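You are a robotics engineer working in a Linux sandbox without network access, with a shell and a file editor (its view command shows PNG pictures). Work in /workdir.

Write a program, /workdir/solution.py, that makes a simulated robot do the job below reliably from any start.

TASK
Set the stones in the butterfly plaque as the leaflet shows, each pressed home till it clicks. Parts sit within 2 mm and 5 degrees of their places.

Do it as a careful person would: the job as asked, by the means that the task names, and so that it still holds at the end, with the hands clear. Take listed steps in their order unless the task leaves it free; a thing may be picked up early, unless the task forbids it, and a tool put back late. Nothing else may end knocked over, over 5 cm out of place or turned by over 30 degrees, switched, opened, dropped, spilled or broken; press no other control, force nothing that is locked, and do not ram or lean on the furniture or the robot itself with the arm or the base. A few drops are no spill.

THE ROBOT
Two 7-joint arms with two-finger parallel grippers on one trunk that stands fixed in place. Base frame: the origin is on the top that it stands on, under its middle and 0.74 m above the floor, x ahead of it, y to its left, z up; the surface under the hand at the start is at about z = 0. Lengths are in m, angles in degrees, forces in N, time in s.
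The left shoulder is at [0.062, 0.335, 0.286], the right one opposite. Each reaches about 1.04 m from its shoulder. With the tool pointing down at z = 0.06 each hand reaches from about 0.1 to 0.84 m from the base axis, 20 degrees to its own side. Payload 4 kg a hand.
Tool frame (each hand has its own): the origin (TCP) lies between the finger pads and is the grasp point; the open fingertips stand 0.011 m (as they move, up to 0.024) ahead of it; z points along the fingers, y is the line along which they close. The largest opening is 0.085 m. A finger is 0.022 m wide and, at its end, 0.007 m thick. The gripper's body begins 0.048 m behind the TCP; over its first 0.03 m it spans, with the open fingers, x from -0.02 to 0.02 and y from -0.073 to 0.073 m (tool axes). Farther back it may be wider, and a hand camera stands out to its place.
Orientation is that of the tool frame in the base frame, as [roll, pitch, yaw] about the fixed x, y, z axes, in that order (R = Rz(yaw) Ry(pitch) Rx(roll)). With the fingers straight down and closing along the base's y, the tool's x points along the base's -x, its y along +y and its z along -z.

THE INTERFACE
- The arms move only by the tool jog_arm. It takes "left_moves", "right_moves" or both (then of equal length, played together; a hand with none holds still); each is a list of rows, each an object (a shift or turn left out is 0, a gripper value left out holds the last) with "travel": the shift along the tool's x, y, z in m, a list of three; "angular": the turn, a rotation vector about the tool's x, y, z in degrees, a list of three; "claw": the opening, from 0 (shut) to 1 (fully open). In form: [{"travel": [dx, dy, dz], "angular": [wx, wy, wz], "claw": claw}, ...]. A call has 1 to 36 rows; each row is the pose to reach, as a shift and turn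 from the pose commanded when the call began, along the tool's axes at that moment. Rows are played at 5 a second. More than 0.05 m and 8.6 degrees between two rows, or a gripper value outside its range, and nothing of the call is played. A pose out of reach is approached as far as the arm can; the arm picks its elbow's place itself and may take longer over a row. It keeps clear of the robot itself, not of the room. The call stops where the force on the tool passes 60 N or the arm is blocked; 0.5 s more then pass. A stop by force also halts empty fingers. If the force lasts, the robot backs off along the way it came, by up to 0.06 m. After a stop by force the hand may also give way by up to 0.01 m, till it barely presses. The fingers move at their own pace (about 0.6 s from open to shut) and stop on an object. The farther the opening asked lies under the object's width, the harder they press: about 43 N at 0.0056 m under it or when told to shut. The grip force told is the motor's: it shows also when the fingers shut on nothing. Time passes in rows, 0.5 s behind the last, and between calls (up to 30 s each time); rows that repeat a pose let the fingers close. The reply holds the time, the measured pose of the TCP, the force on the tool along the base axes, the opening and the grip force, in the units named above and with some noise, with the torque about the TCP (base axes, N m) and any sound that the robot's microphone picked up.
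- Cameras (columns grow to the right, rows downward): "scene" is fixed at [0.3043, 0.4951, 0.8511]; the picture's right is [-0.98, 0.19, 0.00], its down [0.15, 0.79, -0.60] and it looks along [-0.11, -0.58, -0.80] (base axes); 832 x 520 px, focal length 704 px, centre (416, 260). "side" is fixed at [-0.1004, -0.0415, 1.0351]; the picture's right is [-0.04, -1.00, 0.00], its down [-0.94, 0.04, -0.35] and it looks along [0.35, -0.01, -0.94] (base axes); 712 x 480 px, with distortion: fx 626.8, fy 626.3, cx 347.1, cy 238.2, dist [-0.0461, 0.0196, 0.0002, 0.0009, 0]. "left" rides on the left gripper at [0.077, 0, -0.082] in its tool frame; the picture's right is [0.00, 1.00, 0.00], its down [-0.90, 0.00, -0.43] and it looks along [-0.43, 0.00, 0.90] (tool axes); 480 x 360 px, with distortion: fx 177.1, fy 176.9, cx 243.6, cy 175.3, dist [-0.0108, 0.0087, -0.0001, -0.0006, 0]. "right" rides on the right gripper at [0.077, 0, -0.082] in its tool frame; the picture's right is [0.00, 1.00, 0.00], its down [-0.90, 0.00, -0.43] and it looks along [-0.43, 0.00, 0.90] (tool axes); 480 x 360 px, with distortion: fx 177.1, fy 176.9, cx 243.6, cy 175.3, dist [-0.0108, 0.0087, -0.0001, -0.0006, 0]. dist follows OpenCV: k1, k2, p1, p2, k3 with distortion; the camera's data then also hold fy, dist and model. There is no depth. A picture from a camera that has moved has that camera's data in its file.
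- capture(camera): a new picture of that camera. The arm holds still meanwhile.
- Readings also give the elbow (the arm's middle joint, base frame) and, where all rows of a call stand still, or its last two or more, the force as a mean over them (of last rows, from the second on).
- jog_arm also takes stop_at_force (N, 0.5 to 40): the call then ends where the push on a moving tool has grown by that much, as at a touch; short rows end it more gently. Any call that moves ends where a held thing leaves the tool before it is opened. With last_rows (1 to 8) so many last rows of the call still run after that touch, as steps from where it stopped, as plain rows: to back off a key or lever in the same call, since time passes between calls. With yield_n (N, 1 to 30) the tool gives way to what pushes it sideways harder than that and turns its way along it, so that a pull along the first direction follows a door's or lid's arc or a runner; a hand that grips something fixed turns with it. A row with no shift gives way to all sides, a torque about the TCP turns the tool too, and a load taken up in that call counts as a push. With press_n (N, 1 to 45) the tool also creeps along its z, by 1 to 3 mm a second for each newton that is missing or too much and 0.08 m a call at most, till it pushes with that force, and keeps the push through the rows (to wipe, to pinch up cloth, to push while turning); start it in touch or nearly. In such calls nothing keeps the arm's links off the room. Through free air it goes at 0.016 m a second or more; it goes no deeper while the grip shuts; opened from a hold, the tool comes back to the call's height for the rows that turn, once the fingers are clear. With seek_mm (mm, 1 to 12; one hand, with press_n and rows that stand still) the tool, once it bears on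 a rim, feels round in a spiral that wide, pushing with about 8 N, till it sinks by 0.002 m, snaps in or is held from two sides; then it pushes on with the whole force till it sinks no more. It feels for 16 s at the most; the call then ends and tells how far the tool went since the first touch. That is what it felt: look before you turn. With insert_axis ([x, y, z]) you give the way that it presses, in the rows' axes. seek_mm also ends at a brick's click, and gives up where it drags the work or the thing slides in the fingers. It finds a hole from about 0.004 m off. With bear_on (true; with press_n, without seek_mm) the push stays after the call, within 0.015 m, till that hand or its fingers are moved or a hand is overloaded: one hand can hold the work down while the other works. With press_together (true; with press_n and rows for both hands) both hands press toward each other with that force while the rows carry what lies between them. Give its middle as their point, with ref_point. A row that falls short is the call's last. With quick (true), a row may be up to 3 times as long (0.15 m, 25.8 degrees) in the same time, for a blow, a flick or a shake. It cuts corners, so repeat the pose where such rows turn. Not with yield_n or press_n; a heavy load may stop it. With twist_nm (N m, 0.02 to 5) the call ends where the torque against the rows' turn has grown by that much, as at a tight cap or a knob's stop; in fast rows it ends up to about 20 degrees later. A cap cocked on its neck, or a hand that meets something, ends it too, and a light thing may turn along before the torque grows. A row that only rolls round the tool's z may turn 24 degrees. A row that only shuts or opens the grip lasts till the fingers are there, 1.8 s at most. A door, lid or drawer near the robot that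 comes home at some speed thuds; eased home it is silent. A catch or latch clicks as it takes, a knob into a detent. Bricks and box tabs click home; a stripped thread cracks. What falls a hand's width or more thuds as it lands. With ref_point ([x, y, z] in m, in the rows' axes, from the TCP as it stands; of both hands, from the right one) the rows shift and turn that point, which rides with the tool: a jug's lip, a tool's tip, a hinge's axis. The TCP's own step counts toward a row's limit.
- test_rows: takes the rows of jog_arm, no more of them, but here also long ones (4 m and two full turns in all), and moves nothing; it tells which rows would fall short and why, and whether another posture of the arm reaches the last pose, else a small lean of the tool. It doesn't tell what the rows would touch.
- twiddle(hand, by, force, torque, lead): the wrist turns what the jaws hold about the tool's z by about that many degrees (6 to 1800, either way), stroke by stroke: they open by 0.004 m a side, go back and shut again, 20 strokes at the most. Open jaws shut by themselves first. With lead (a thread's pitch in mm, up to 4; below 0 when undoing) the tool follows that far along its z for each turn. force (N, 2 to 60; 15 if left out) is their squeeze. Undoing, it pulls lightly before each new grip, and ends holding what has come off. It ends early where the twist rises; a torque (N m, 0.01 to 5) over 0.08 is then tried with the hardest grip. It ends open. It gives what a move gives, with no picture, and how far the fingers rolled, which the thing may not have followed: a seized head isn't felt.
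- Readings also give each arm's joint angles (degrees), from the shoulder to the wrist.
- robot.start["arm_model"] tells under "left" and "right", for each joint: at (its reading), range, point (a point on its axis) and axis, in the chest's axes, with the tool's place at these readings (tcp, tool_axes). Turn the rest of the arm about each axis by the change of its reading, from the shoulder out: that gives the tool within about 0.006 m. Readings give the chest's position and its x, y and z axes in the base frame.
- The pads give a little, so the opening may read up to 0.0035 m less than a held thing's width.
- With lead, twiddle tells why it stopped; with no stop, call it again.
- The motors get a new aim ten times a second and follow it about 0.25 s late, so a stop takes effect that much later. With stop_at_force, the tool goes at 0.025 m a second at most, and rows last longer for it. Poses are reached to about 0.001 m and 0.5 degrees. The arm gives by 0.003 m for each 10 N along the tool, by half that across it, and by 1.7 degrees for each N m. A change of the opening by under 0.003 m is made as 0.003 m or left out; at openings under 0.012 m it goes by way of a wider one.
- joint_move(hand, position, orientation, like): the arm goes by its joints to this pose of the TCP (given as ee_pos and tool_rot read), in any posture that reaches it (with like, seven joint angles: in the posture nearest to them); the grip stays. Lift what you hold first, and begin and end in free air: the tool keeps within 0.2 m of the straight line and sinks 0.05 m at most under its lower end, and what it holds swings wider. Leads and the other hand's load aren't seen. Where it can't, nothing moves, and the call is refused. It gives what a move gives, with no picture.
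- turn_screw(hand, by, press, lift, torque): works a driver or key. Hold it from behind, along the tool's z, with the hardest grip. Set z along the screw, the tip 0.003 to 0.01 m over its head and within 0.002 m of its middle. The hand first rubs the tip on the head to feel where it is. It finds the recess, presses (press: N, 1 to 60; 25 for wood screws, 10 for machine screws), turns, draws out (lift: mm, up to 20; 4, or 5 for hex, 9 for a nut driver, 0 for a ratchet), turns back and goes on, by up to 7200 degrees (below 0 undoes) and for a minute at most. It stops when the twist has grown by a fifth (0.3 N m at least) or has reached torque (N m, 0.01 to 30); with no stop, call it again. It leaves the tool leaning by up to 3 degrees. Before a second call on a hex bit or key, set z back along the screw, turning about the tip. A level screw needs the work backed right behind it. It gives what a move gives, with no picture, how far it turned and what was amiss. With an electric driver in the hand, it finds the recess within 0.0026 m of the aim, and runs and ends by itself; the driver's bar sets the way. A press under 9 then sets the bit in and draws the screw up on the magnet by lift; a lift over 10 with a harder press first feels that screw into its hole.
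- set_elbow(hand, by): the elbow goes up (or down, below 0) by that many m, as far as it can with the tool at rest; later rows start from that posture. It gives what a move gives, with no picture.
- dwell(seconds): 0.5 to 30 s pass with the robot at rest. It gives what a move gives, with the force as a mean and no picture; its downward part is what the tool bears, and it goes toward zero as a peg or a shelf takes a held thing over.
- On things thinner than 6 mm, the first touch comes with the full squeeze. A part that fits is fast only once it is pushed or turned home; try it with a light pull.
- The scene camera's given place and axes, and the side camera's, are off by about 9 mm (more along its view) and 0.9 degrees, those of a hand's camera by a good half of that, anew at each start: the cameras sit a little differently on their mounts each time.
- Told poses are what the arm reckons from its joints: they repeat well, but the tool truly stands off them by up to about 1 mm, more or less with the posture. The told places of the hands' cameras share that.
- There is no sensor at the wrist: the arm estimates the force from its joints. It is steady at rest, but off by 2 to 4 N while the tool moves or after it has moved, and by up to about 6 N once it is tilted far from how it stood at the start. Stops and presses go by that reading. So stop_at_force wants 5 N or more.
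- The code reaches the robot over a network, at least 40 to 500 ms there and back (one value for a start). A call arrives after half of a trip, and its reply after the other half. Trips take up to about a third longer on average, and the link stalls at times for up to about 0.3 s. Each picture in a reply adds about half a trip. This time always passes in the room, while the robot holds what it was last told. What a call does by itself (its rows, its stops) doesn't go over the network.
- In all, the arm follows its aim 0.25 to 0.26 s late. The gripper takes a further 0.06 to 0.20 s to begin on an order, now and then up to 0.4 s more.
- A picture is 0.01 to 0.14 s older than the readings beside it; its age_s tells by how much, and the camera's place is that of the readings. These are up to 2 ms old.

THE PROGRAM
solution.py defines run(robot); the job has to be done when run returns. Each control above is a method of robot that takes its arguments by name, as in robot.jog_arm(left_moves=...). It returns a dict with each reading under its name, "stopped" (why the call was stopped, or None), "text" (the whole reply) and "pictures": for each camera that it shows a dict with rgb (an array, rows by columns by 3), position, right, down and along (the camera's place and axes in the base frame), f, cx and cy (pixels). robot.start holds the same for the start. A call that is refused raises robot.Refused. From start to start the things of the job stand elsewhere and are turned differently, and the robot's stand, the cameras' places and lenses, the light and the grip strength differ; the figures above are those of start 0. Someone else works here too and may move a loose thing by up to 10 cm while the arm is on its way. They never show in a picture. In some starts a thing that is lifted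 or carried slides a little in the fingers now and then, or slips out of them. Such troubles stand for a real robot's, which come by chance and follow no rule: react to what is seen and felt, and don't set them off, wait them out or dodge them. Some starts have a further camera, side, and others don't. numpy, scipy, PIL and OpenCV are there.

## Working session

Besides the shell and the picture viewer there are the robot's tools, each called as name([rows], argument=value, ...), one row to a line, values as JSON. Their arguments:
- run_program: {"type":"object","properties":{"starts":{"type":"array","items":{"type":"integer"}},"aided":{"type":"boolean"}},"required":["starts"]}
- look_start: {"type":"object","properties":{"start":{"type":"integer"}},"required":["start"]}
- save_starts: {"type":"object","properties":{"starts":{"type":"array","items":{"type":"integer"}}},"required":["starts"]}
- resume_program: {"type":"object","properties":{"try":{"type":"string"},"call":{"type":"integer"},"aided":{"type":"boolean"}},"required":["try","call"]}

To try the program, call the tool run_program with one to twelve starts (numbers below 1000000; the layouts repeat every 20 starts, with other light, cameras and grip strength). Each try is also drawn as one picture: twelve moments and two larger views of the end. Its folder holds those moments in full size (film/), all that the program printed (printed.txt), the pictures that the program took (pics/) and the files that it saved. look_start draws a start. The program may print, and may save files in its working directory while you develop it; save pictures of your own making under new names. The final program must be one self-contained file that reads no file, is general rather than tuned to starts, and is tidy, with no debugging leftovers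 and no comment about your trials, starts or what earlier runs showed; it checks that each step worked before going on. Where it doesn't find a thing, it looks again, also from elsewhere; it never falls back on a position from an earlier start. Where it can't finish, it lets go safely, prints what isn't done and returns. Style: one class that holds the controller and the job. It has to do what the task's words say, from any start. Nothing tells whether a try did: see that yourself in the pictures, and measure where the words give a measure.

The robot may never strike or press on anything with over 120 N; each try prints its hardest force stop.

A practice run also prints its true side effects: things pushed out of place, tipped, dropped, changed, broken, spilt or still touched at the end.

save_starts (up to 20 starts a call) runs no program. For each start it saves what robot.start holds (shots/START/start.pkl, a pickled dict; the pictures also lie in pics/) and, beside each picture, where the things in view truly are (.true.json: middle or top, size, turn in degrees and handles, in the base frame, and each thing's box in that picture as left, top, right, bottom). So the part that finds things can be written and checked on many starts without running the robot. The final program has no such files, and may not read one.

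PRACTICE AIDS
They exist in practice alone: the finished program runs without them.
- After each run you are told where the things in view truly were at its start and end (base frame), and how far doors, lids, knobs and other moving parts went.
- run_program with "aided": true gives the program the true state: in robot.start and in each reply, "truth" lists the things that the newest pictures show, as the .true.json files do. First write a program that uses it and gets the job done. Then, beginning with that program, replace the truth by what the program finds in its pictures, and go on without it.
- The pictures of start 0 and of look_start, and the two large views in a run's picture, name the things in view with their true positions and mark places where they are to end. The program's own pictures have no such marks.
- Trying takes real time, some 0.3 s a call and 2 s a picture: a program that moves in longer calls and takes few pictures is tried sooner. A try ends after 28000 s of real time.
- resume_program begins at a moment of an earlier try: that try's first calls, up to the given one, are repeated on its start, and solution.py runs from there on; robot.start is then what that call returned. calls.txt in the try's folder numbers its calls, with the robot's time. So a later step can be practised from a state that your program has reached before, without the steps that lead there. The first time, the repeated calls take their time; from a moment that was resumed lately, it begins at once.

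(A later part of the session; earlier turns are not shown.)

```bash
cd /workdir && cat src/c_stones.py
```

```text
# ---------------------------------------------------------------- stones in pictures

def stone_mesh(kind):
    """The corners that a stone can rest on, and its edges, each with its middle, run and two faces."""
    ring = about(Z, np.arange(0, 360, 15))[:, :2, 0]
    if kind == "purple":
        ring = np.arctan(ring / np.abs(ring).max(axis=1, keepdims=True)) * 4 / np.pi
    wall, crown = (FACETED if kind == "purple" else DOMED)
    share, height = np.array([(0, 0)] + [(1, z) for z in np.linspace(0, wall, 5)] + crown + [(0, 16)]).T
    corners = np.dstack([share[:, None, None] * ring * STONE_HALF[kind],
                         np.repeat(height[:, None] * MM - STONE_HEIGHT / 2, len(ring), axis=1)])
    beside = np.roll(corners, -1, axis=1)
    faces = unit(np.cross(beside[1:] - corners[:-1], corners[1:] - beside[:-1]))
    level = np.stack([corners[1:-1], beside[1:-1], faces[:-1], faces[1:]])
    rising = np.stack([corners[:-1], corners[1:], faces, np.roll(faces, 1, axis=1)])
    edges = np.concatenate([level, rising], axis=1).reshape(4, -1, 3)
    first, last, one, other = edges[:, (edges[2] * edges[3]).sum(axis=-1) < 0.999]
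    corners[1, :, :2] *= 1 - 0.0016 / STONE_HALF[kind]
    corners[-2:, :, 2] = corners[-2, 0, 2] - 0.0002
    return Record(corners=corners[1:-1].reshape(-1, 3), middle=(first + last) / 2, run=last - first,
                  faces=np.stack([one, other]), sharp=(kind == "purple") | (one[:, 2] < -0.9))


MESHES = {kind: stone_mesh(kind) for kind in STONE_HALF}


def depth_of(kind, rotations):
    """How far under its centre the lowest point of a stone lies that is turned so."""
    return -(rotations[..., 2, :] @ MESHES[kind].corners.T).min(axis=-1)


def likeness(kind, tints):
    """From 0 to 1, how much the tints look like that kind of stone."""
    hue = tints[..., :2] - GREY
    if kind in ("black", "white"):
        return (1.4 - length(hue) / 0.13).clip(0, 1)
    angle, least = STONE_HUES[kind]
    along, across = np.moveaxis(hue @ about(Z, angle)[:2, :2], -1, 0)
    return ((along - 1.5 * (np.abs(across) - 0.25 * along).clip(0) - least) / 0.2).clip(0, 1)


def edge_maps(view, kind, centre, blur):
    """The view round the centre, squared up to the line of sight, as maps of where edges run.

    There is a map for each of 32 ways that the stone's outline may face, and then one
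    for each of 16 ways of an edge inside the outline.
    """
    eye = view.camera[:3, 3]
    ahead = unit(centre - eye)
    right = unit(np.cross(view.camera[:3, 1], ahead))
    axes = np.stack([right, np.cross(ahead, right), ahead], axis=1)
    pixels = project(view, centre + level_grid([PATCH * GRAIN] * 2, GRAIN) @ axes.T).astype(np.float32)
    tint = cv2.remap(view.tint, pixels, None, cv2.INTER_CUBIC)
    coarseness = 1 / float(length(pixels[PATCH + 1, PATCH] - pixels[PATCH, PATCH]).clip(0.15, 1))

    def slopes(image, spread):
        smooth = cv2.GaussianBlur(image, None, spread)
        return np.array(np.gradient(smooth, axis=(0, 1))) * 2.5 * np.hypot(spread, 0.8 * coarseness)

    down, aside = slopes(tint * np.float32([T['cw'], T['cw'], 1]), T['sm'] * coarseness)
    doubled = ((down + 1j * aside) ** 2).sum(axis=-1)
    size, angle = np.sqrt(np.abs(doubled)).astype(np.float32), np.angle(doubled) / 2
    grid = np.dstack(np.meshgrid(*[np.arange(len(size))] * 2))
    step = np.dstack([np.sin(angle), np.cos(angle)])
    beside = np.array([cv2.remap(size, (grid + side * step).astype(np.float32), None, cv2.INTER_LINEAR)
                       for side in (0.8, -0.8, T['shd'] * coarseness, -T['shd'] * coarseness)])
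    crest = size >= beside[:2].max(axis=0)
    size = (size - T['sh'] * beside[2:].mean(axis=0)).clip(0)
    strength = crest * size ** 2 / (size ** 2 + T['g0'] ** 2)
    ways = np.arange(16) * np.pi / 16
    lines = strength[..., None] * np.cos(angle[..., None] - ways) ** T['pw']
    lines = np.tanh(T['gain'] * 2.5 * blur / GRAIN * cv2.GaussianBlur(lines.astype(np.float32), None, blur / GRAIN))
    like = likeness(kind, tint).astype(np.float32)
    leaving = -np.moveaxis(slopes(like, 2.5), 0, -1) @ [np.cos(ways), np.sin(ways)]
    strange = cv2.GaussianBlur(1 - like, None, 2.5)[..., None]
    maps = [lines * (1 + T['pol'] * side * leaving) - T['e0'] - T['str'] * (strange - side * leaving / 2).clip(0)
            for side in (1, -1)] + [T['cr'] * (lines - T['e1'])]
    seen = cv2.remap(view.free, pixels, None, cv2.INTER_LINEAR)[..., None] > 0.99
    return Record(eye=eye, axes=axes, distance=length(centre - eye),
                  maps=np.ascontiguousarray(np.concatenate(maps, axis=-1) * seen, np.float32).ravel())


def edge_scores(patch, kind, rotations, centres, shifts):
    """How well the stone's edges lie on those of a view, for each pose (rows) and further shift (columns)."""
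    mesh = MESHES[kind]
    local = patch.axes.T @ rotations
    middle = (centres - patch.eye) @ patch.axes
    sight = unit(mesh.middle + middle[:, None] @ local)
    low, high = np.sort(-(mesh.faces[:, None] * sight).sum(axis=-1), axis=0)
    weight = np.where(low > 0, mesh.sharp * (5 * low - 0.5).clip(0, 1), high > 0)
    shown = np.argsort(-weight, axis=1)[:, :(weight > 0).sum(axis=1).max()]
    weight, inner = np.take_along_axis(weight, shown, 1), np.take_along_axis(low, shown, 1) > 0

    def flat(points):
        return (points[..., 0] + 1j * points[..., 1]) * patch.distance / points[..., 2] / GRAIN

    points, runs = (part[shown] @ np.swapaxes(local, 1, 2) for part in (mesh.middle, mesh.run))
    spots = flat(middle[:, None] + points)
    normals = 1j * (flat(middle[:, None] + points + runs) - spots)
    normals *= np.sign((normals * np.conj(spots - flat(middle)[:, None])).real)
    way = np.round(np.angle(normals) * 16 / np.pi).astype(int) % 32
    moves = flat(middle.mean(axis=0) + shifts @ patch.axes) - flat(middle.mean(axis=0))

    def index(spots):
        return (48 * (np.round(spots.real) * (2 * PATCH + 1) + np.round(spots.imag))).astype(np.int32)

    cells = index(spots + PATCH * (1 + 1j)) + np.where(inner, 32 + way % 16, way).astype(np.int32)
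    values = patch.maps.take(cells[..., None] + index(moves), mode="clip")
    weight = weight * np.abs(normals) * GRAIN / (np.pi * (STONE_HALF[kind].mean() + 0.009))
    return (weight[:, None].astype(np.float32) @ values)[:, 0]


def attitude(angles):
    """The rotation of a stone that is rolled about its own axis, tipped, and turned on the table."""
    return about(Z, angles[..., 0]) @ about(Y, angles[..., 1]) @ about(Z, angles[..., 2])


def resting_poses(kind):
    """Rows of (turn, tip, roll, whether it is propped up) for the ways that a stone can lie."""
    period = {"purple": 90, "orange": 180}.get(kind, 1)
    flat_side = 90 * (kind == "orange")
    rows = [(yaw, tip, 0, 0) for tip in (0, 180) for yaw in range(0, period, 10)]
    rows += [(yaw, tip, flat_side, 0) for tip in (90, 135) for yaw in range(0, 360, 15)]
    rows += [(yaw, tip, roll, 1) for tip in (35, 60, 112, 150) for yaw in range(0, 360, 24)
             for roll in range(0, period, 30)]
    return np.array(rows, float)


def level_under(points, floors):
    """The height of what a stone would lie on at the points."""
    return np.max([(distance_to(floor, points * [1, 1, 0]) < 0) * floor.half[2] for floor in floors], axis=0)


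def unlikeliness(kind, poses, propped, level, floors):
    """What speaks against the poses: sticking in something, or leaning or lying on nothing."""
    corners = placed(poses, MESHES[kind].corners)
    gap, carried = np.ones(len(poses)), level == 0
    for floor in floors:
        if floor.half[2] > level + 0.003:
            gap = np.minimum(gap, distance_to(floor, corners).min(axis=1).clip(level - floor.half[2] + 0.004))
        carried |= (floor.half[2] == level) & (distance_to(floor, poses[:, :3, 3] * [1, 1, 0]) < 0.003)
    return T['prop'] * propped + 0.15 * ((gap < -0.003) | ~carried | (propped > 0) & (gap > 0.0025))


def refine_stone(kind, row, centre, level, patches, freedom):
    """Moves a stone's pose to where it scores best, by trial steps that get smaller."""
    random = np.random.default_rng(0)
    near = np.array(list(product((-1, 0, 1), repeat=3))) * MM
    for spread in (1, 0.7, 0.5, 0.35):
        trial = row + spread * random.normal(size=(24, 4)) * freedom * [1, 0.8 * row[3], 1.3 * row[3], 0]
        trial[0] = row
        trial[:, 1] = trial[:, 1].clip(25 * row[3])
        rotations = attitude(trial)
        scores = np.mean([edge_scores(patch, kind, rotations, np.tile(centre, (24, 1)), spread * near)
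                          for patch in patches], axis=0)
        afloat = centre[2] + spread * near[:, 2] - (level + depth_of(kind, rotations))[:, None]
        scores -= T['zp'] * (afloat / MM - T['zb']) ** 2
        best, shift = np.unravel_index(scores.argmax(), scores.shape)
        row, centre = trial[best], centre + spread * near[shift]
    return Record(kind=kind, pose=pose(centre, attitude(row)), row=row, level=level, score=scores.max())


def fit_stone(kind, guess, views, floors):
    """The pose in which a stone near the guess best explains the edges in the views.

    Its score tells how well it does so, and its lead by how much better than any quite other pose.
    """
    rows = resting_poses(kind)
    patches = [edge_maps(view, kind, guess, T['b1'] * MM) for view in views]
    shifts = level_grid([0.008] * 2, MM).reshape(-1, 3)
    rotations, found = attitude(rows), []
    for level in {0} | {floor.half[2] for floor in floors if distance_to(floor, guess * [1, 1, 0]) < 0.012}:
        centres = guess * [1, 1, 0] + np.outer(level + depth_of(kind, rotations), Z)
        scores = np.mean([edge_scores(patch, kind, rotations, centres, shifts) for patch in patches], axis=0)
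        centres += shifts[scores.argmax(axis=1)]
        scores = scores.max(axis=1) - unlikeliness(kind, pose(centres, rotations), rows[:, 3], level, floors)
        found += zip(scores, rows, rotations[:, :, 2], centres, [level] * len(rows))
    found.sort(key=lambda entry: -entry[0])
    middle = found[0][3]
    patches = [edge_maps(view, kind, middle, T['b2'] * MM) for view in views]
    tried, fits = [], []
    for _, row, axis, centre, level in found:
        if len(tried) == T['nt'] or length(centre - middle) > 0.008 or any(
                (row[3], level) == sort and axis @ other > 0.85 for sort, other in tried):
            continue
        tried.append(((row[3], level), axis))
        fits.append(refine_stone(kind, row, centre, level, patches, 9))
        fits[-1].score -= unlikeliness(kind, fits[-1].pose[None], row[3], level, floors)[0]
    best = max(fits, key=lambda fit: fit.score)
    best.lead = best.score - max([fit.score for fit in fits if fit.pose[:3, 2] @ best.pose[:3, 2] < 0.91] + [0])
    return best


def stone_signs(view, points):
    """How much it looks as if a stone of each kind lay at each point; and how bright it is against the ground."""
    ahead = unit(points - view.camera[:3, 3])
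    right = unit(np.cross(view.camera[:3, 1], ahead))
    middle = project(view, points)
    steps = np.stack([project(view, points + MM * way) - middle for way in (right, np.cross(ahead, right))], 1)
    circle = about(Z, np.arange(0, 360, 30))[:, :2, 0]
    pixels = (middle[:, None] + np.vstack([4 * circle[::2], 14 * circle, 19 * circle]) @ steps).astype(np.float32)
    tint = np.concatenate([cv2.remap(view.tint, part, None, cv2.INTER_LINEAR, borderMode=cv2.BORDER_REPLICATE)
                           for part in np.array_split(pixels, 1 + len(pixels) // 30000)])
    inside, near, far = tint[:, :6], tint[:, 6:18], tint[:, 18:]
    signs = {kind: likeness(kind, inside).mean(axis=1) - np.sort(likeness(kind, far), axis=1)[:, -2]
             for kind in STONE_HUES}
    contrast = np.sort(length((near - inside.mean(axis=1, keepdims=True)) * [2, 2, 1]), axis=1)[:, :3].mean(axis=1)
    ground = np.median(near[..., 2] - 0.3 * likeness("white", near), axis=1)
    signs["grey"] = (likeness("white", inside).mean(axis=1) * np.tanh(contrast / 0.3)
                     - likeness("orange", far).mean(axis=1) * 2)
    seen = sample(view.free, pixels[:, 6:18:3]).min(axis=1) > 0.5
    return np.array(list(signs.values())) * seen, np.where(seen, np.median(inside[..., 2], axis=1) - ground, np.nan)


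def spot_stones(views, points, agreeing=3):
    """Stones as several views roughly show them at the points, the plainest first."""
    signs, shades = map(np.array, zip(*[stone_signs(view, points) for view in views]))
    signs = np.sort(signs, axis=0)[-agreeing:].mean(axis=0)
    kinds = [*STONE_HUES, "grey"]
    signs[-1] -= signs[:-1].max(axis=0).clip(0)
    stones = []
    while signs.max() > 0.2:
        kind, spot = np.unravel_index(signs.argmax(), signs.shape)
        near = length((points - points[spot])[:, :2])
        weights = (signs[kind] - 0.6 * signs[kind, spot]).clip(0) * (near < 0.011)
        shade = np.nanmedian(shades[:, spot])
        name = kinds[kind] if kinds[kind] != "grey" else "white" if shade > 0.1 else "black"
        centre = np.r_[weights @ points[:, :2] / weights.sum(), points[spot, 2]]
        stones.append(Record(kind=name, pose=pose(centre), sign=signs.max(), shade=shade))
        signs[:, length((points - centre)[:, :2]) < STONE_HALF[name].max() + 0.007] = 0
    return stones
```

```bash
cd /workdir && cat src/d_move.py src/e_look.py
```

```text
class Jeweller:
    """The controller of the two arms, and the job."""

    def __init__(self, robot):
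        self.robot, self.reply = robot, robot.start
        self.arms = {hand: arm_model(robot.start, hand) for hand in HANDS}
        self.drift = {hand: np.zeros(3) for hand in HANDS}
        self.mount = {hand: np.zeros(6) for hand in HANDS}
        self.ordered = {hand: self.told(hand) for hand in HANDS}
        self.hand = "left"
        self.plaque = self.block = self.leaflet = self.held = None
        self.boards, self.loose, self.seated = [], [], {}

    # ------------------------------------------------------------ readings

    def told(self, hand):
        rotation = Rotation.from_euler("xyz", self.reply[hand + "_tool_rot"], degrees=True)
        return pose(self.reply[hand + "_ee_pos"], rotation.as_matrix())

    def tool(self):
        """The working hand's pose, in step with the place that its camera tells."""
        return shifted(self.told(self.hand), self.drift[self.hand])

    def joints(self, hand=None):
        return np.radians(self.reply[(hand or self.hand) + "_joint angles"])

    def opening(self):
        return self.reply[self.hand + "_opening"]

    def force(self):
        return np.array(self.reply[self.hand + "_ft_force"])

    # ------------------------------------------------------------ what is in the way

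    def furniture(self):
        """The robot's stand, the table with what stands on it, and the bounds of the work space."""
        bodies = [solid(pose([0, 0, -1]), [3, 3, 1]), slab(pose([-0.025, 0, 0]), [0.105, 0.05], 0.14),
                  solid(pose([-0.014, 0, 0.13], about(Y, -14.5)), [0.03, 0.03, 1], 0.03)]
        for arm in self.arms.values():
            x, y = arm.points[0, :2]
            bodies += [solid(pose([x, y, 0]), [0.051, 0.051, 0.3], 0.051),
                       solid(pose([x, y, 0.286]), [0.075, 0.075, 0.07], 0.075)]
        if self.block is None:
            return bodies + [slab(pose([1.45, 0, 0]), [1, 3], 0.29), slab(pose(), [3, 3], 0.12)]
        x, y = self.block[:2, 3]
        bodies += [slab(self.block, BLOCK_HALF, BLOCK_TOP), slab(self.plaque, PLAQUE_HALF, RIM_TOP),
                   slab(pose([x + 1.34, 0, 0]), [1, 3], 3), slab(pose([-1.02, 0, 0]), [1, 3], 0.3)]
        for side in (1, -1):
            bodies += [slab(pose([0, y + side * 1.69, 0]), [3, 1], 3),
                       slab(pose([x + 1, y + side * 1.37, 0]), [1, 1], 0.08)]
        bodies += [slab(board, BOARD_HALF, BOARD_TOP) for board in self.boards]
        foot = pose([x + 0.12, y, 0]) if self.leaflet is None else self.leaflet
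        return bodies + [solid(foot @ pose(rotation=about(Y, LEAFLET_LEAN)) @ pose([0.997, 0, 0]),
                               [1, 0.25 if self.leaflet is not None else 1, 0.31])]

    def obstacles(self, but=None):
        stones = self.loose + list(self.seated.values())
        return self.furniture() + [stone_solid(stone) for stone in stones
                                   if stone is not but and stone is not self.held]

    def hand_room(self, tools, opening, bodies, loaded=False):
        """The hand's least distance from the bodies, for each tool pose."""
        balls = np.vstack([hand_balls(opening)] + [[0, 0, 0.022, 0.018]] * loaded)
        centres = placed(tools, balls[:, :3])
        room = np.full(len(tools), np.inf)
        for body in bodies:
            near = distance_to(body, tools[:, :3, 3]) < 0.07
            room[near] = np.minimum(room[near], (distance_to(body, centres[near]) - balls[:, 3]).min(axis=1))
            large = balls[:, 3] > 0.015
            room = np.minimum(room, (distance_to(body, centres[:, large]) - balls[large, 3]).min(axis=1))
        return room

    def arm_balls(self, hand, joints):
        tools, points, _ = forward(self.arms[hand], joints)
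        centres, radii = link_balls(points)
        balls = np.vstack([HAND_BALLS, [0, 0, -0.02, 0.06]])
        return np.concatenate([centres, placed(tools, balls[:, :3])], axis=1), np.r_[radii, balls[:, 3]]

    def arm_room(self, hand, joints, other=None):
        """The arm's least distance from the furniture, from itself and from the other arm."""
        centres, radii = self.arm_balls(hand, joints)
        room = np.min([(distance_to(body, centres[:, :12]) - radii[:12]).min(axis=1)
                       for body in self.furniture()], axis=0)
        own = length(centres[:, 12:, None] - centres[:, None, :4]) - radii[12:, None] - radii[:4]
        idle = "left" if hand == "right" else "right"
        if other is None:
            other = self.joints(idle) if hand == self.hand else self.parking(idle)[1]
        there, sizes = self.arm_balls(idle, other[None])
        across = length(centres[:, :, None] - there[0]) - radii[:, None] - sizes
        return np.min([room, own.min(axis=(1, 2)) + 0.01, across.min(axis=(1, 2))], axis=0)

    def room_at(self, path):
        """The room round the working hand and its arm, for each posture."""
        tools = forward(self.arms[self.hand], path)[0]
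        return np.minimum(self.hand_room(tools, self.opening(), self.obstacles(), bool(self.held)),
                          self.arm_room(self.hand, path) + 0.018)

    def is_clear(self, path, margin):
        """Whether the path keeps the margin, except where it leaves or enters a tight place."""
        if path is None:
            return False
        room = self.room_at(path)
        return np.all(roomy(room, margin) | roomy(room[::-1], margin)[::-1])

    def reachable(self, hand, goals):
        """For each goal the handiest clear posture, and its cost, which is infinite if there is none."""
        best, cost = np.zeros((len(goals), 7)), np.full(len(goals), np.inf)
        joints, index = postures(self.arms[hand], goals) if len(goals) else ([], [])
        if len(joints):
            low, high = self.arms[hand].limits
            cramped = (0.35 - np.minimum(joints - low, high - joints)).clip(0).sum(axis=1)
            room = self.arm_room(hand, joints)
            costs = (0.3 * np.abs(joints - self.joints(hand)).max(axis=1) + 0.5 * np.abs(joints[:, 2])
                     + 3 * cramped + 20 * (0.03 - room).clip(0) + (joints[:, 5] < 0) + (hand != self.hand))
            for i in np.argsort(-costs):
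                if room[i] > 0.012:
                    best[index[i]], cost[index[i]] = joints[i], costs[i]
        return best, cost

    # ------------------------------------------------------------ moving

    def send(self, poses, opening=None, **options):
        """Plays the poses as rows and tells whether they ran to their end."""
        hand = self.hand
        poses = shifted(poses, -self.drift[hand])
        steps = np.linalg.inv(self.ordered[hand]) @ poses
        rows = [dict(travel=step[:3, 3].tolist(), angular=np.degrees(turn_vector(step[:3, :3])).tolist())
                for step in steps]
        if opening is not None:
            rows[0]["claw"] = float(np.clip(opening / WIDEST, 0, 1))
        self.reply = self.robot.jog_arm(**{hand + "_moves": rows}, **options)
        self.ordered[hand] = self.told(hand) if self.reply["stopped"] else poses[-1]
        return not self.reply["stopped"]

    def aim(self):
        return shifted(self.ordered[self.hand], self.drift[self.hand])

    def jog(self, goal, opening=None, stride=0.045, **options):
        """Goes straight to the goal, easing in at the end; False if the call was stopped."""
        distance, angle = apart(self.aim(), goal)
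        count = max(1, int(np.ceil(max(distance / stride, angle / 8))))
        shares = np.r_[np.arange(1, count), count - 0.25, count, count] / count
        return self.send(between(self.aim(), goal, shares), opening, **options)

    def move(self, goal, opening=None):
        """Jogs through free air and makes sure that the hand arrived."""
        went = self.jog(goal, opening)
        distance, angle = apart(self.tool(), goal)
        if not went or distance > 0.005 or angle > 3:
            self.ordered[self.hand] = self.told(self.hand)
            raise RuntimeError("the %s hand did not arrive" % self.hand)

    def set_opening(self, opening):
        self.send(self.aim()[None], opening)

    def swing(self, posture):
        """Goes to the posture by the joints, in pieces over which the tool hardly bows."""
        pieces = 1 + int(np.abs(posture - self.joints())[:6].max() / np.radians(70))
        for joints in np.linspace(self.joints(), posture, pieces + 1)[1:]:
            goal = forward(self.arms[self.hand], joints[None])[0][0]
            angles = Rotation.from_matrix(goal[:3, :3]).as_euler("xyz", degrees=True)
            self.reply = self.robot.joint_move(hand=self.hand, position=goal[:3, 3].tolist(),
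                                               orientation=angles.tolist(), like=np.degrees(joints).tolist())
            self.ordered[self.hand] = self.told(self.hand)
            if self.reply["stopped"]:
                raise RuntimeError("the %s arm was stopped on its way" % self.hand)

    def ways_out(self, joints):
        """Clear straight jogs from a posture into freer air, as their shifts and last postures."""
        arm = self.arms[self.hand]
        tool = forward(arm, joints[None])[0][0]
        inward = unit(np.array([0.3, 0, tool[2, 3] + 0.1]) - tool[:3, 3])
        shifts = [0.04 * Z, 0.07 * inward, 0.1 * Z, 0.15 * inward, 0.2 * Z]
        paths = [slide(arm, joints, shifted(tool, shift)) for shift in shifts]
        return [(np.zeros(3), joints)] + [(shift, path[-1]) for shift, path in zip(shifts, paths)
                                          if path is not None and roomy(self.room_at(path), 0.008).all()]

    def detour(self, outs, backs):
        """Grows clear joint paths from both ends toward postures high over the table, till two meet."""
        random = np.random.default_rng(0)
        hubs, _ = postures(self.arms[self.hand], pose(
            random.uniform([0.18, -0.35, 0.15], [0.42, 0.35, 0.5], (400, 3)),
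            downward(random.uniform(0, 360, 400), random.uniform(-60, 60, 400))))
        hubs = hubs[np.argsort(length(hubs - outs[0][1]) + length(hubs - backs[0][1]))]
        hubs = hubs[self.room_at(hubs) > 0.035]
        trees = [[[shift, joints] for shift, joints in ends] for ends in (outs, backs)]
        for hub in hubs[:300:3]:
            met = []
            for tree in trees:
                for branch in sorted(tree, key=lambda branch: length(branch[-1] - hub))[:3]:
                    path = joint_path(branch[-1], hub)
                    free = roomy(self.room_at(path), 0.018).cumprod().sum()
                    if free == len(path):
                        met.append(branch + [hub])
                        tree.append(met[-1])
                        break
                    if free > 12:
                        tree.append(branch + [path[free - 6]])
            if len(met) == 2:
                return met[0][0], met[0][2:] + met[1][-2:0:-1], met[1][0]
        raise RuntimeError("no clear way for the %s hand" % self.hand)

    def travel(self, goal, posture):
        """Takes the hand from free air to the goal, in about the given posture, clear of everything."""
        arm, here, start = self.arms[self.hand], self.tool(), self.joints()

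        def can_jog(first, *tools):
            for tool in tools:
                path = slide(arm, first, tool)
                if not self.is_clear(path, 0.008):
                    return False
                first = path[-1]
            return np.abs(first - posture).max() < 0.3 and is_handy(arm, first)

        if can_jog(start, goal):
            return self.move(goal)
        outs, backs = self.ways_out(start), self.ways_out(posture)
        for (out, first), (back, last) in sorted(product(outs, backs),
                                                 key=lambda pair: length(pair[0][0]) + length(pair[1][0])):
            stops = [] if can_jog(first, shifted(goal, back), goal) else [last]
            if not stops or self.is_clear(joint_path(first, last), 0.018):
                break
        else:
            out, stops, back = self.detour(outs, backs)
        if out.any():
            self.move(shifted(here, out))
        for joints in stops:
            self.swing(joints)
        if back.any() and not stops:
            self.move(shifted(goal, back))
        self.move(goal)

    def parking(self, hand):
        joints = np.radians([-18, -22, 0, 95, 0, 65, 0])
        return forward(self.arms[hand], joints[None])[0][0], joints

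    def park(self):
        if np.abs(self.joints() - self.parking(self.hand)[1]).max() > 0.15:
            self.travel(*self.parking(self.hand))

    def use(self, hand):
        """Makes that hand the working one, after the other has made room."""
        if hand != self.hand:
            self.park()
            self.hand = hand

    def make_room(self):
        """Draws both hands up and back from where they start, and parks them."""
        for hand in HANDS:
            self.hand = hand
            place = self.tool()[:3, 3]
            self.move(pose([min(place[0], 0.38), place[1], 0.40], self.tool()[:3, :3]), WIDEST)
        for hand in sorted(HANDS, key=lambda hand: -HANDS[hand] * self.told(hand)[1, 3]):
            self.hand = hand
            self.park()

    # ------------------------------------------------------------ looking

    def look(self):
        """Takes a picture with the working hand's camera."""
        hand = self.hand
        picture = self.robot.capture(camera=hand)["pictures"][hand]
        axes = np.array([picture["right"], picture["down"], picture["along"]]).T
        told = pose(picture["position"], Rotation.from_matrix(axes).as_matrix())
        reading = self.told(hand)
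        self.drift[hand] = told[:3, 3] - placed(reading, CAMERA_MOUNT[None])[0]
        view = Record(hand=hand, told=told, camera=mounted(told, self.mount[hand]), rgb=picture["rgb"],
                      focal=np.array([picture["f"], picture.get("fy", picture["f"])]),
                      centre=np.array([picture["cx"], picture["cy"]]),
                      dist=np.array(picture.get("dist", np.zeros(5)), float))
        view.free = free_pixels(view, self.tool(), self.opening(), 5 if self.mount[hand].any() else 16)
        return view

    def view_of(self, target, heights, earlier=(), stone=None, hands=HANDS,
                headings=range(0, 360, 30), leans=(-20, 0, 25, 45)):
        """A picture of the target from a handy side that the earlier views don't show, or None.

        The first view is a steep one.  The heights are those that the tool may take.
        """
        plans = np.array(list(product(headings, leans, heights, (-0.7, -0.3, 0.2, 0.6, 1.05),
                                      (0, 0.45, -0.45, 0.9, -0.9), [1])), float)
        rotation = downward(plans[:, 0], plans[:, 1])
        rise = plans[:, 2] + (rotation @ CAMERA_MOUNT)[:, 2] - target[2]
        sides = (about(Z, plans[:, 0]) @ plans[:, 3:, None])[..., 0]
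        eyes = target + rise[:, None] * sides
        tools = pose(eyes - rotation @ CAMERA_MOUNT, rotation)
        local = (sides[:, None] @ rotation @ about(Y, -CAMERA_TILT))[:, 0]
        low, aside = -local[:, 0] / local[:, 2], np.abs(local[:, 1] / local[:, 2])
        good = (rise > 0.06) & (low > -0.72) & (aside < 1.03) & (low < np.where(aside < 0.1, 0.45, -0.05))
        good[good] = self.hand_room(tools[good], WIDEST, self.obstacles()) > 0.012
        if stone is not None and good.any():
            good[good] = in_sight(eyes[good], target[None], self.obstacles(but=stone), 0.01)
        if earlier:
            known = unit(np.array([view.camera[:3, 3] for view in earlier]) - target)
            novelty = np.arccos((unit(sides) @ known.T).max(axis=1).clip(-1, 1)).clip(0, 0.8) / 0.8
        else:
            novelty = 1 / length(sides) ** 2
        worth = (4 * novelty * np.sqrt(rise.min().clip(0.08) / length(eyes - target)))[good]
        choices = []
        for hand in hands:
            joints, cost = self.reachable(hand, tools[good])
            choices += [(cost[i] - worth[i], hand, tool, joints[i])
                        for i, tool in enumerate(tools[good]) if np.isfinite(cost[i])]
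        if not choices:
            return None
        _, hand, tool, joints = min(choices, key=lambda choice: choice[0])
        self.use(hand)
        self.travel(tool, joints)
        return self.look()
```

```bash
cd /workdir && cat dev/collect.py dev/fake.py dev/data.py dev/t_cal.py dev/t_spot2.py dev/t_fit.py dev/mk_st.py truth.py; ls runs; ls runs/009_start20
```

```text
import pickle, time, os
VERB=os.environ.get('VERB')
SLANTS=[(0.1,0),(0.25,0.95),(1.05,0),(0.25,-0.95),(-0.7,0)]
class Dev(Jeweller):
    def __init__(s,robot):
        super().__init__(robot); s.log=[]; s.tag=None; s.truth={}
    def look(s):
        cap=s.robot.capture
        class P:
            def capture(_,camera):
                s.cap=cap(camera=camera); return s.cap
        r=s.robot; s.robot=P()
        try: v=super().look()
        finally: s.robot=r
        T=s.cap.get('truth',[])
        if isinstance(T,dict): T=T.get('things',T)
        s.seen=T
        d=dict(vars(v)); d.pop('free'); d['rgb']=cv2.imencode('.png',d['rgb'])[1].tobytes()
        s.log.append(dict(tag=s.tag,view=d,tool=s.tool(),opening=s.opening(),truth=T))
        return v
    def learn(s):
        for t in s.seen:
            if not any(u['name']==t['name'] and length(np.subtract(u['centre'],t['centre']))<.004 for u in s.truth.values()): s.truth[len(s.truth)]=t
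        s.boards=[];s.loose=[]
        for t in s.truth.values():
            c=np.array(t['centre']); n=t['name']
            if n=='setting block': s.block=pose([c[0],c[1],0],about(Z,t['yaw']+90)); s.plaque=s.block@pose([.001,0,0])
            if n=='stone board': s.boards.append(pose([c[0],c[1],0],about(Z,t['yaw']+90)))
            if n.endswith('leaflet'): s.leaflet=pose([c[0],c[1],0],about(Z,t['yaw']+90))@pose([-.097,0,0])
            if n.endswith(' stone'): s.loose.append(Record(kind=n.split()[0],pose=pose(c),t=t))
    def main(s):
        s.make_room(); print('parked',s.reply['clock'])
        s.use('left')
        for y in (0.06,-0.12):
            g=pose([.3,y,.33],downward(0)); q,c=s.reachable('left',g[None]); s.tag=('over',y); s.travel(g,q[0]); s.look(); s.learn()
        c=s.block[:3,3]+Z*PLAQUE_TOP
        for hand,side in HANDS.items():
            V=[]
            for k,(hd,lean,h) in enumerate([(0,0,(.17,)),(45,0,(.10,.13)),(-60,0,(.10,.13)),(-150,0,(.10,.13)),(-90,-20,(.12,.15)),(-90,25,(.09,.12))]):
                s.tag=('cal',k); v=s.view_of(c,h,V[-1:] if lean else (),hands=[hand],headings=[side*(hd+d) for d in(-15,0,15)],leans=[lean])
                if v is None: print('skip',hand,k)
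                else: s.learn(); V.append(v)
        print('cal',s.reply['clock'])
        for dy,dx in ((-.21,-.07),(-.21,.07),(.21,.07),(.21,-.07)):
            s.tag=('survey',dx,dy); s.view_of(s.block[:3,3]+[dx,dy,0],(.13,.16)); s.learn()
        print('survey',s.reply['clock'],len(s.loose))
        for st in sorted(s.loose,key=lambda u:-u.pose[1,3]):
            V=[]
            for k in range(6):
                s.tag=('stone',st.t,k)
                try: V.append(s.view_of(st.pose[:3,3],(.055,.075,.10),V,stone=st))
                except RuntimeError as e: print('ERR',st.kind,k,e,s.reply['text'][:150])
            if VERB: print(st.kind,[(v.hand[0],int(1e3*length(d)),int(np.degrees(np.arccos(unit(d)[2]))),int(np.degrees(np.arctan2(d[1],d[0])))) for v in V for d in [v.camera[:3,3]-st.pose[:3,3]]],s.reply['clock'])
        s.tag=('leaflet',); g=pose([s.block[0,3]+.02,s.leaflet[1,3],.2],downward(180,-15)); q,c=s.reachable(s.hand,g[None])
        if np.isfinite(c[0]): s.travel(g,q[0]); s.look()
        s.park(); print('end',s.reply['clock'])
def run(robot):
    d=Dev(robot)
    try: d.main()
    finally: pickle.dump(d.log,open('log.pkl','wb'))
"""kinematic stand-in for the robot, for checking planning code offline"""
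import sys,pickle; sys.path.insert(0,'/workdir')
import solution as S, numpy as np
from truth import things
from scipy.spatial.transform import Rotation
class Fake:
    class Refused(Exception): pass
    def __init__(s,n):
        s.start=pickle.load(open(f'/workdir/shots/{n}/start.pkl','rb')); s.T=things(n); s.arms={h:S.arm_model(s.start,h) for h in S.HANDS}
        s.q={h:np.radians(s.start[h+'_joint angles']) for h in S.HANDS}; s.w={h:.085 for h in S.HANDS}; s.t=0; s.calls=0; s.start={**s.start,**s.rep()}
    def tool(s,h): return S.forward(s.arms[h],s.q[h][None])[0][0]
    def rep(s):
        r=dict(clock=round(s.t,1),stopped=None,text=''); s.calls+=1
        for h in S.HANDS:
            T=s.tool(h); r.update({h+'_ee_pos':T[:3,3],h+'_tool_rot':Rotation.from_matrix(T[:3,:3]).as_euler('xyz',degrees=True),h+'_joint angles':np.degrees(s.q[h]),h+'_opening':s.w[h],h+'_ft_force':[0,0,0]})
        return r
    def jog_arm(s,**k):
        h='left' if 'left_moves' in k else 'right'; T=s.tool(h); assert len(k[h+'_moves'])<=36
        for r in k[h+'_moves']:
            p=S.slide(s.arms[h],s.q[h],T@S.pose(r['travel'],S.turn(np.radians(r['angular']))))
            if p is None: print('SHORT'); break
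            s.q[h]=p[-1]; s.t+=.2
            if 'claw' in r: s.w[h]=r['claw']*.085
        s.t+=.8; return s.rep()
    def joint_move(s,hand,position,orientation,like):
        s.t+=1.2+np.abs(np.degrees(s.q[hand])-like).max()/20; s.q[hand]=np.radians(like); return s.rep()
    def capture(s,camera):
        C=s.tool(camera)@S.pose(S.CAMERA_MOUNT,Rotation.from_euler('xyz',[-25.46,0,90],degrees=True).as_matrix())
        p=dict(s.start['pictures'][camera],position=C[:3,3],right=C[:3,0],down=C[:3,1],along=C[:3,2])
        return dict(pictures={camera:p},truth=s.T)
if __name__=='__main__':
    import os,time; os.chdir('/tmp')
    import truth; 
    for n in sys.argv[1:]:
        os.chdir('/workdir'); f=Fake(int(n)); os.chdir('/tmp'); t=time.time(); print('==',n); S.run(f); print(f.calls,'calls %.1f s'%(time.time()-t))
import sys,pickle,glob; sys.path.insert(0,'/workdir')
import numpy as np, cv2
exec(''.join(open(f).read() for f in sorted(glob.glob('/workdir/src/[a-y]_*.py'))))
np.set_printoptions(suppress=True,linewidth=170,precision=2)
def load(run):
    L=pickle.load(open(glob.glob(f'/workdir/runs/*_start{run}/log.pkl')[-1] if isinstance(run,int) else f'/workdir/runs/{run}/log.pkl','rb'))
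    for e in L:
        if 'view' not in e: continue
        v=Record(**e['view']); v.rgb=cv2.imdecode(np.frombuffer(v.rgb,np.uint8),1); v.tool=e['tool']; v.opening=e['opening']; v.free=free_pixels(v,v.tool,v.opening,16); v.tag=e['tag']; v.truth=e['truth']; e['v']=v
    return [e['v'] for e in L if 'v' in e]
def mont(ims,cols,out='/tmp/m.png'):
    h=max(i.shape[0] for i in ims);w=max(i.shape[1] for i in ims)
    M=np.zeros((h*((len(ims)+cols-1)//cols),w*cols,3),np.uint8)
    for k,i in enumerate(ims): M[k//cols*h:k//cols*h+i.shape[0],k%cols*w:k%cols*w+i.shape[1]]=i if i.ndim==3 else i[...,None]
    cv2.imwrite(out,M[...,::-1])
def crop(v,p,r=36,size=128):
    u=project(v,np.array(p,float)); A=np.array([[size/2/r,0,size/2-u[0]*size/2/r],[0,size/2/r,size/2-u[1]*size/2/r]])
    return cv2.warpAffine(v.rgb,A,(size,size),flags=cv2.INTER_CUBIC),A
def loadcal(r):
    V=load(r); C=pickle.load(open(f'/workdir/dev/cal{r}.pkl','rb'))
    for v in V: v.camera=mounted(v.told,C['M'][v.hand]); v.free=free_pixels(v,v.tool,v.opening,5)
    W={h:np.median([mat_tint(v,C['P']) for v in V if v.hand==h and v.tag[0]=='cal'],0) for h in HANDS}
    for v in V: v.tint=tints(v.rgb)-W[v.hand].astype(np.float32)
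    C['TB']=[pose([*t['centre'][:2],0],about(Z,t['yaw']+90)) for t in {round(t['centre'][1],1):t for v in V for t in v.truth if t['name']=='stone board'}.values()]
    return V,C
def groups(V):
    G={}
    for v in V:
        if v.tag[0]=='stone': G.setdefault(str(v.tag[1]),[]).append(v)
    return [(g[0].tag[1],g) for g in G.values()]

def draw(v,f,size=160,r=.022,col=(255,255,0),centre=None):
    c=f.pose[:3,3] if centre is None else centre; eye=v.camera[:3,3]; a=unit(c-eye); ri=unit(np.cross(v.camera[:3,1],a)); ax=np.stack([ri,np.cross(a,ri),a],1)
    g=np.linspace(-r,r,size); P=c+g[None,:,None]*ax[:,0]+g[:,None,None]*ax[:,1]
    im=cv2.remap(v.rgb,project(v,P).astype(np.float32),None,cv2.INTER_CUBIC); im=(255*(im/max(np.percentile(im,98),60)).clip(0,1)**.8).astype(np.uint8)
    m=MESHES[f.kind]; mid=placed(f.pose,m.middle); n=m.faces@f.pose[:3,:3].T; fr=(n*(eye-mid)).sum(-1)>0
    sh=(fr[0]!=fr[1])|(fr[0]&m.sharp); l=(mid[sh]-eye)@ax; u=(l[:,:2]/l[:,2:]*length(c-eye)/r+1)*(size-1)/2
    for p in u: cv2.circle(im,tuple(np.round(p*16).astype(int)),10,col,-1,cv2.LINE_AA,4)
    return im
exec(open('/workdir/dev/data.py').read())
import time
def tr(V,n): 
    return list({tuple(t['centre']):t for v in V for t in v.truth if t['name']==n}.values())
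def ang(F): return np.degrees(np.arctan2(F[1,0],F[0,0]))
cal={}
for r in map(int,sys.argv[1:]):
    V=load(r); t0=time.time()
    V[0].tint=tints(V[0].rgb); V[0].tint-=np.median(V[0].tint[60:200,60:420].reshape(-1,3),0)
    P=find_plaque(V[0]); b=np.array(tr(V,'setting block')[0]['centre'])
    print(r,'first',(P[:2,3]-b[:2])*1e3,'%.1f'%ang(P),end=' | '); M={}
    for h in HANDS:
        m=np.zeros(6); used=[]
        for v in [v for v in V if v.hand==h and v.tag[0]=='cal']:
            v.camera=mounted(v.told,m); used.append(v)
            f=fit_outline(used,brightness,plaque_outline,P,(10,7,4,3,2) if len(used)<4 else (4,3,2),mount=m); P,m=f.frame,f.mount
        M[h]=m; print(h[0],len(used),(P[:2,3]-b[:2])*1e3,'%.2f'%ang(P),'%.2f'%f.share,end=' | ')
    for v in V: v.camera=mounted(v.told,M[v.hand])
    W={h:np.median([mat_tint(v,P) for v in V if v.hand==h and v.tag[0]=='cal'],0) for h in HANDS}
    for v in V[:20]: v.tint=tints(v.rgb)-W[v.hand].astype(np.float32); v.free=free_pixels(v,v.tool,v.opening,5)
    B=find_boards([V[0]]+[v for v in V if v.tag[0]=='survey'],P); L=find_leaflet(V[0],P); print('%.1fs'%(time.time()-t0))
    o=[]
    for F in B:
        t=min(tr(V,'stone board'),key=lambda t:abs(t['centre'][1]-F[1,3])); o.append(np.r_[(F[:2,3]-t['centre'][:2])*1e3,(ang(F)-t['yaw'])%180-90].round(1))
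    t=tr(V,'butterfly plaque leaflet')[0]; T=pose([*t['centre'][:2],0],about(Z,t['yaw']+90))
    print('    boards',*o,'leaflet',None if L is None else ((np.linalg.inv(T)@L)[:2,3]*1e3,ang(np.linalg.inv(T)@L).round(1)))
    pickle.dump(dict(M=M,P=P,B=B,L=L),open(f'/workdir/dev/cal{r}.pkl','wb'))
exec(open('/workdir/dev/data.py').read())
src=open('/workdir/src/c_stones.py').read(); src=src[src.index('def stone_signs'):]
D=[]
for r in range(20,30):
    V,C=loadcal(r); U=[v for v in V if v.tag[0] in('over','survey')]
    floors=[slab(b,BOARD_HALF,BOARD_TOP) for b in C['B']]+[slab(C['P'],BLOCK_HALF,BLOCK_TOP)]
    pts=level_grid((.17,.36),.003).reshape(-1,3)+C['P'][:3,3]; pts[:,2]=level_under(pts,floors)+.009; pts=pts[(pts[:,2]<.03)&(pts[:,0]<C['P'][0,3]+.135)]
    for a in (.335,-.335): pts=pts[length(pts[:,:2]-[.062,a])>.055]
    D.append((U,pts,[t for t,g in groups(V) if t['name'].split()[0] in('white','black')],floors))
def ev(name,*reps,fit=False):
    s=src
    for a,b in reps: assert a in s,a; s=s.replace(a,b)
    exec(s,globals()); o=[]
    for U,pts,Tr,floors in D:
        St=[s for s in spot_stones(U,pts) if s.kind in('white','black')]
        if fit:
            St=St[:8]
            for s in St: f=fit_stone('white',s.pose[:3,3],U,floors); s.sign+=fit*f.score
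        d=np.array([[length(s.pose[:2,3]-t['centre'][:2]) for t in Tr] for s in St]); sg=np.array([s.sign for s in St])
        o.append((min((sg*(d[:,j]<.007)).max() for j in range(len(Tr))),(sg*(d.min(1)>.014)).max()))
    print(name,' '.join('%.2f/%.2f'%x for x in o),'| %.2f'%np.mean([a-b for a,b in o]),flush=True)
ev('fit',fit=2)
ev('fit',fit=5)
exec(open('/workdir/dev/data.py').read())
import time,copy
from multiprocessing import Pool
cv2.setNumThreads(1)
S=pickle.load(open('/workdir/dev/stones.pkl','rb'))
def prep(g):
    g=[copy.copy(v) for v in g]
    for v in g: v.tint=tints(v.rgb)-v.white; v.free=v.free.astype(np.float32)
    return g
def one(a):
    i,sel,TT=a; T.update(TT)
    r,t,g,B=S[i]; g=prep([g[k] for k in sel if k<len(g)]); kind=t['name'].split()[0]
    lv=[slab(b,BOARD_HALF,BOARD_TOP) for b in B]
    guess=np.array(t['centre'])+np.random.default_rng(i).uniform(-1,1,3)*[.004,.004,.002]
    f=fit_stone(kind,guess,g,lv); f.err=(f.pose[:3,3]-t['centre'])*1e3; f.tilt=np.degrees(np.arccos(f.pose[2,2].clip(-1,1))); f.ok=abs(f.tilt-t['tilt'])<12 and length(f.err)<3.5
    return f
def runall(sel,TT={},idx=None):
    idx=range(len(S)) if idx is None else idx
    with Pool(2) as p: return p.map(one,[(i,sel,TT) for i in idx])
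def report(F,verbose=True):
    for i,f in enumerate(F):
        r,t,g,B=S[i]
        if verbose and (not f.ok or f.lead<.05): print(i,r,f.kind,'true',t['tilt'],'got %.0f'%f.tilt,f.err.round(1),'score %.2f lead %.2f'%(f.score,f.lead),'OK' if f.ok else 'BAD')
    L=np.array([f.lead*(1 if f.ok else -1) for f in F]); print('bad',sum(not f.ok for f in F),'lead pct',np.percentile(L,[0,5,10,25,50]).round(3),'score min/med',np.percentile([f.score for f in F],[0,50]).round(2),'err rms',np.sqrt(np.mean([f.err**2 for f in F if f.ok],0)))
if __name__=='__main__':
    t0=time.time(); F=runall([int(c) for c in sys.argv[1]]); report(F); print(time.time()-t0); pickle.dump(F,open('/tmp/F.pkl','wb'))
# cut the stone groups out of the logs: dev/stones.pkl
exec(open('/workdir/dev/data.py').read())
out=[]
for r in map(int,sys.argv[1:]):
    V,C=loadcal(r)
    for t,g in groups(V):
        if not any(length(np.subtract(u['centre'],t['centre']))<.002 for u in g[-1].truth): print('skip',r,t['name']); continue
        for v in g:
            v.white=tints(v.rgb)[0,0]-v.tint[0,0]; del v.tint, v.truth; v.free=v.free.astype(np.uint8)
        out.append((r,t,g,C['B']))
pickle.dump(out,open('/workdir/dev/stones.pkl','wb'))
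import json,glob
def things(s):
    out={}
    for f in sorted(glob.glob(f'shots/{s}/pics/*.true.json')):
        for t in json.load(open(f))['things']:
            out[(t['name'],tuple(t['centre']))]=t
    return sorted(out.values(),key=lambda t:t['name'])
if __name__=='__main__':
    import sys
    for s in sys.argv[1:]:
        print('== start',s, [f.split('_')[-1] for f in glob.glob(f'shots/{s}/pics/*.png')])
        for t in things(s):
            print('  ',t['name'],t['centre'],t.get('size'),t.get('yaw'),t.get('tilt'))
002_start11
003_start0
004_start0
005_start11
006_start11
007_start11
008_start11
008_start3
008_start8
009_start20
009_start21
009_start22
009_start23
009_start24
009_start25
009_start26
009_start27
009_start28
009_start29
calls.txt
film
film.png
log.pkl
pics
printed.txt
solution.py
```

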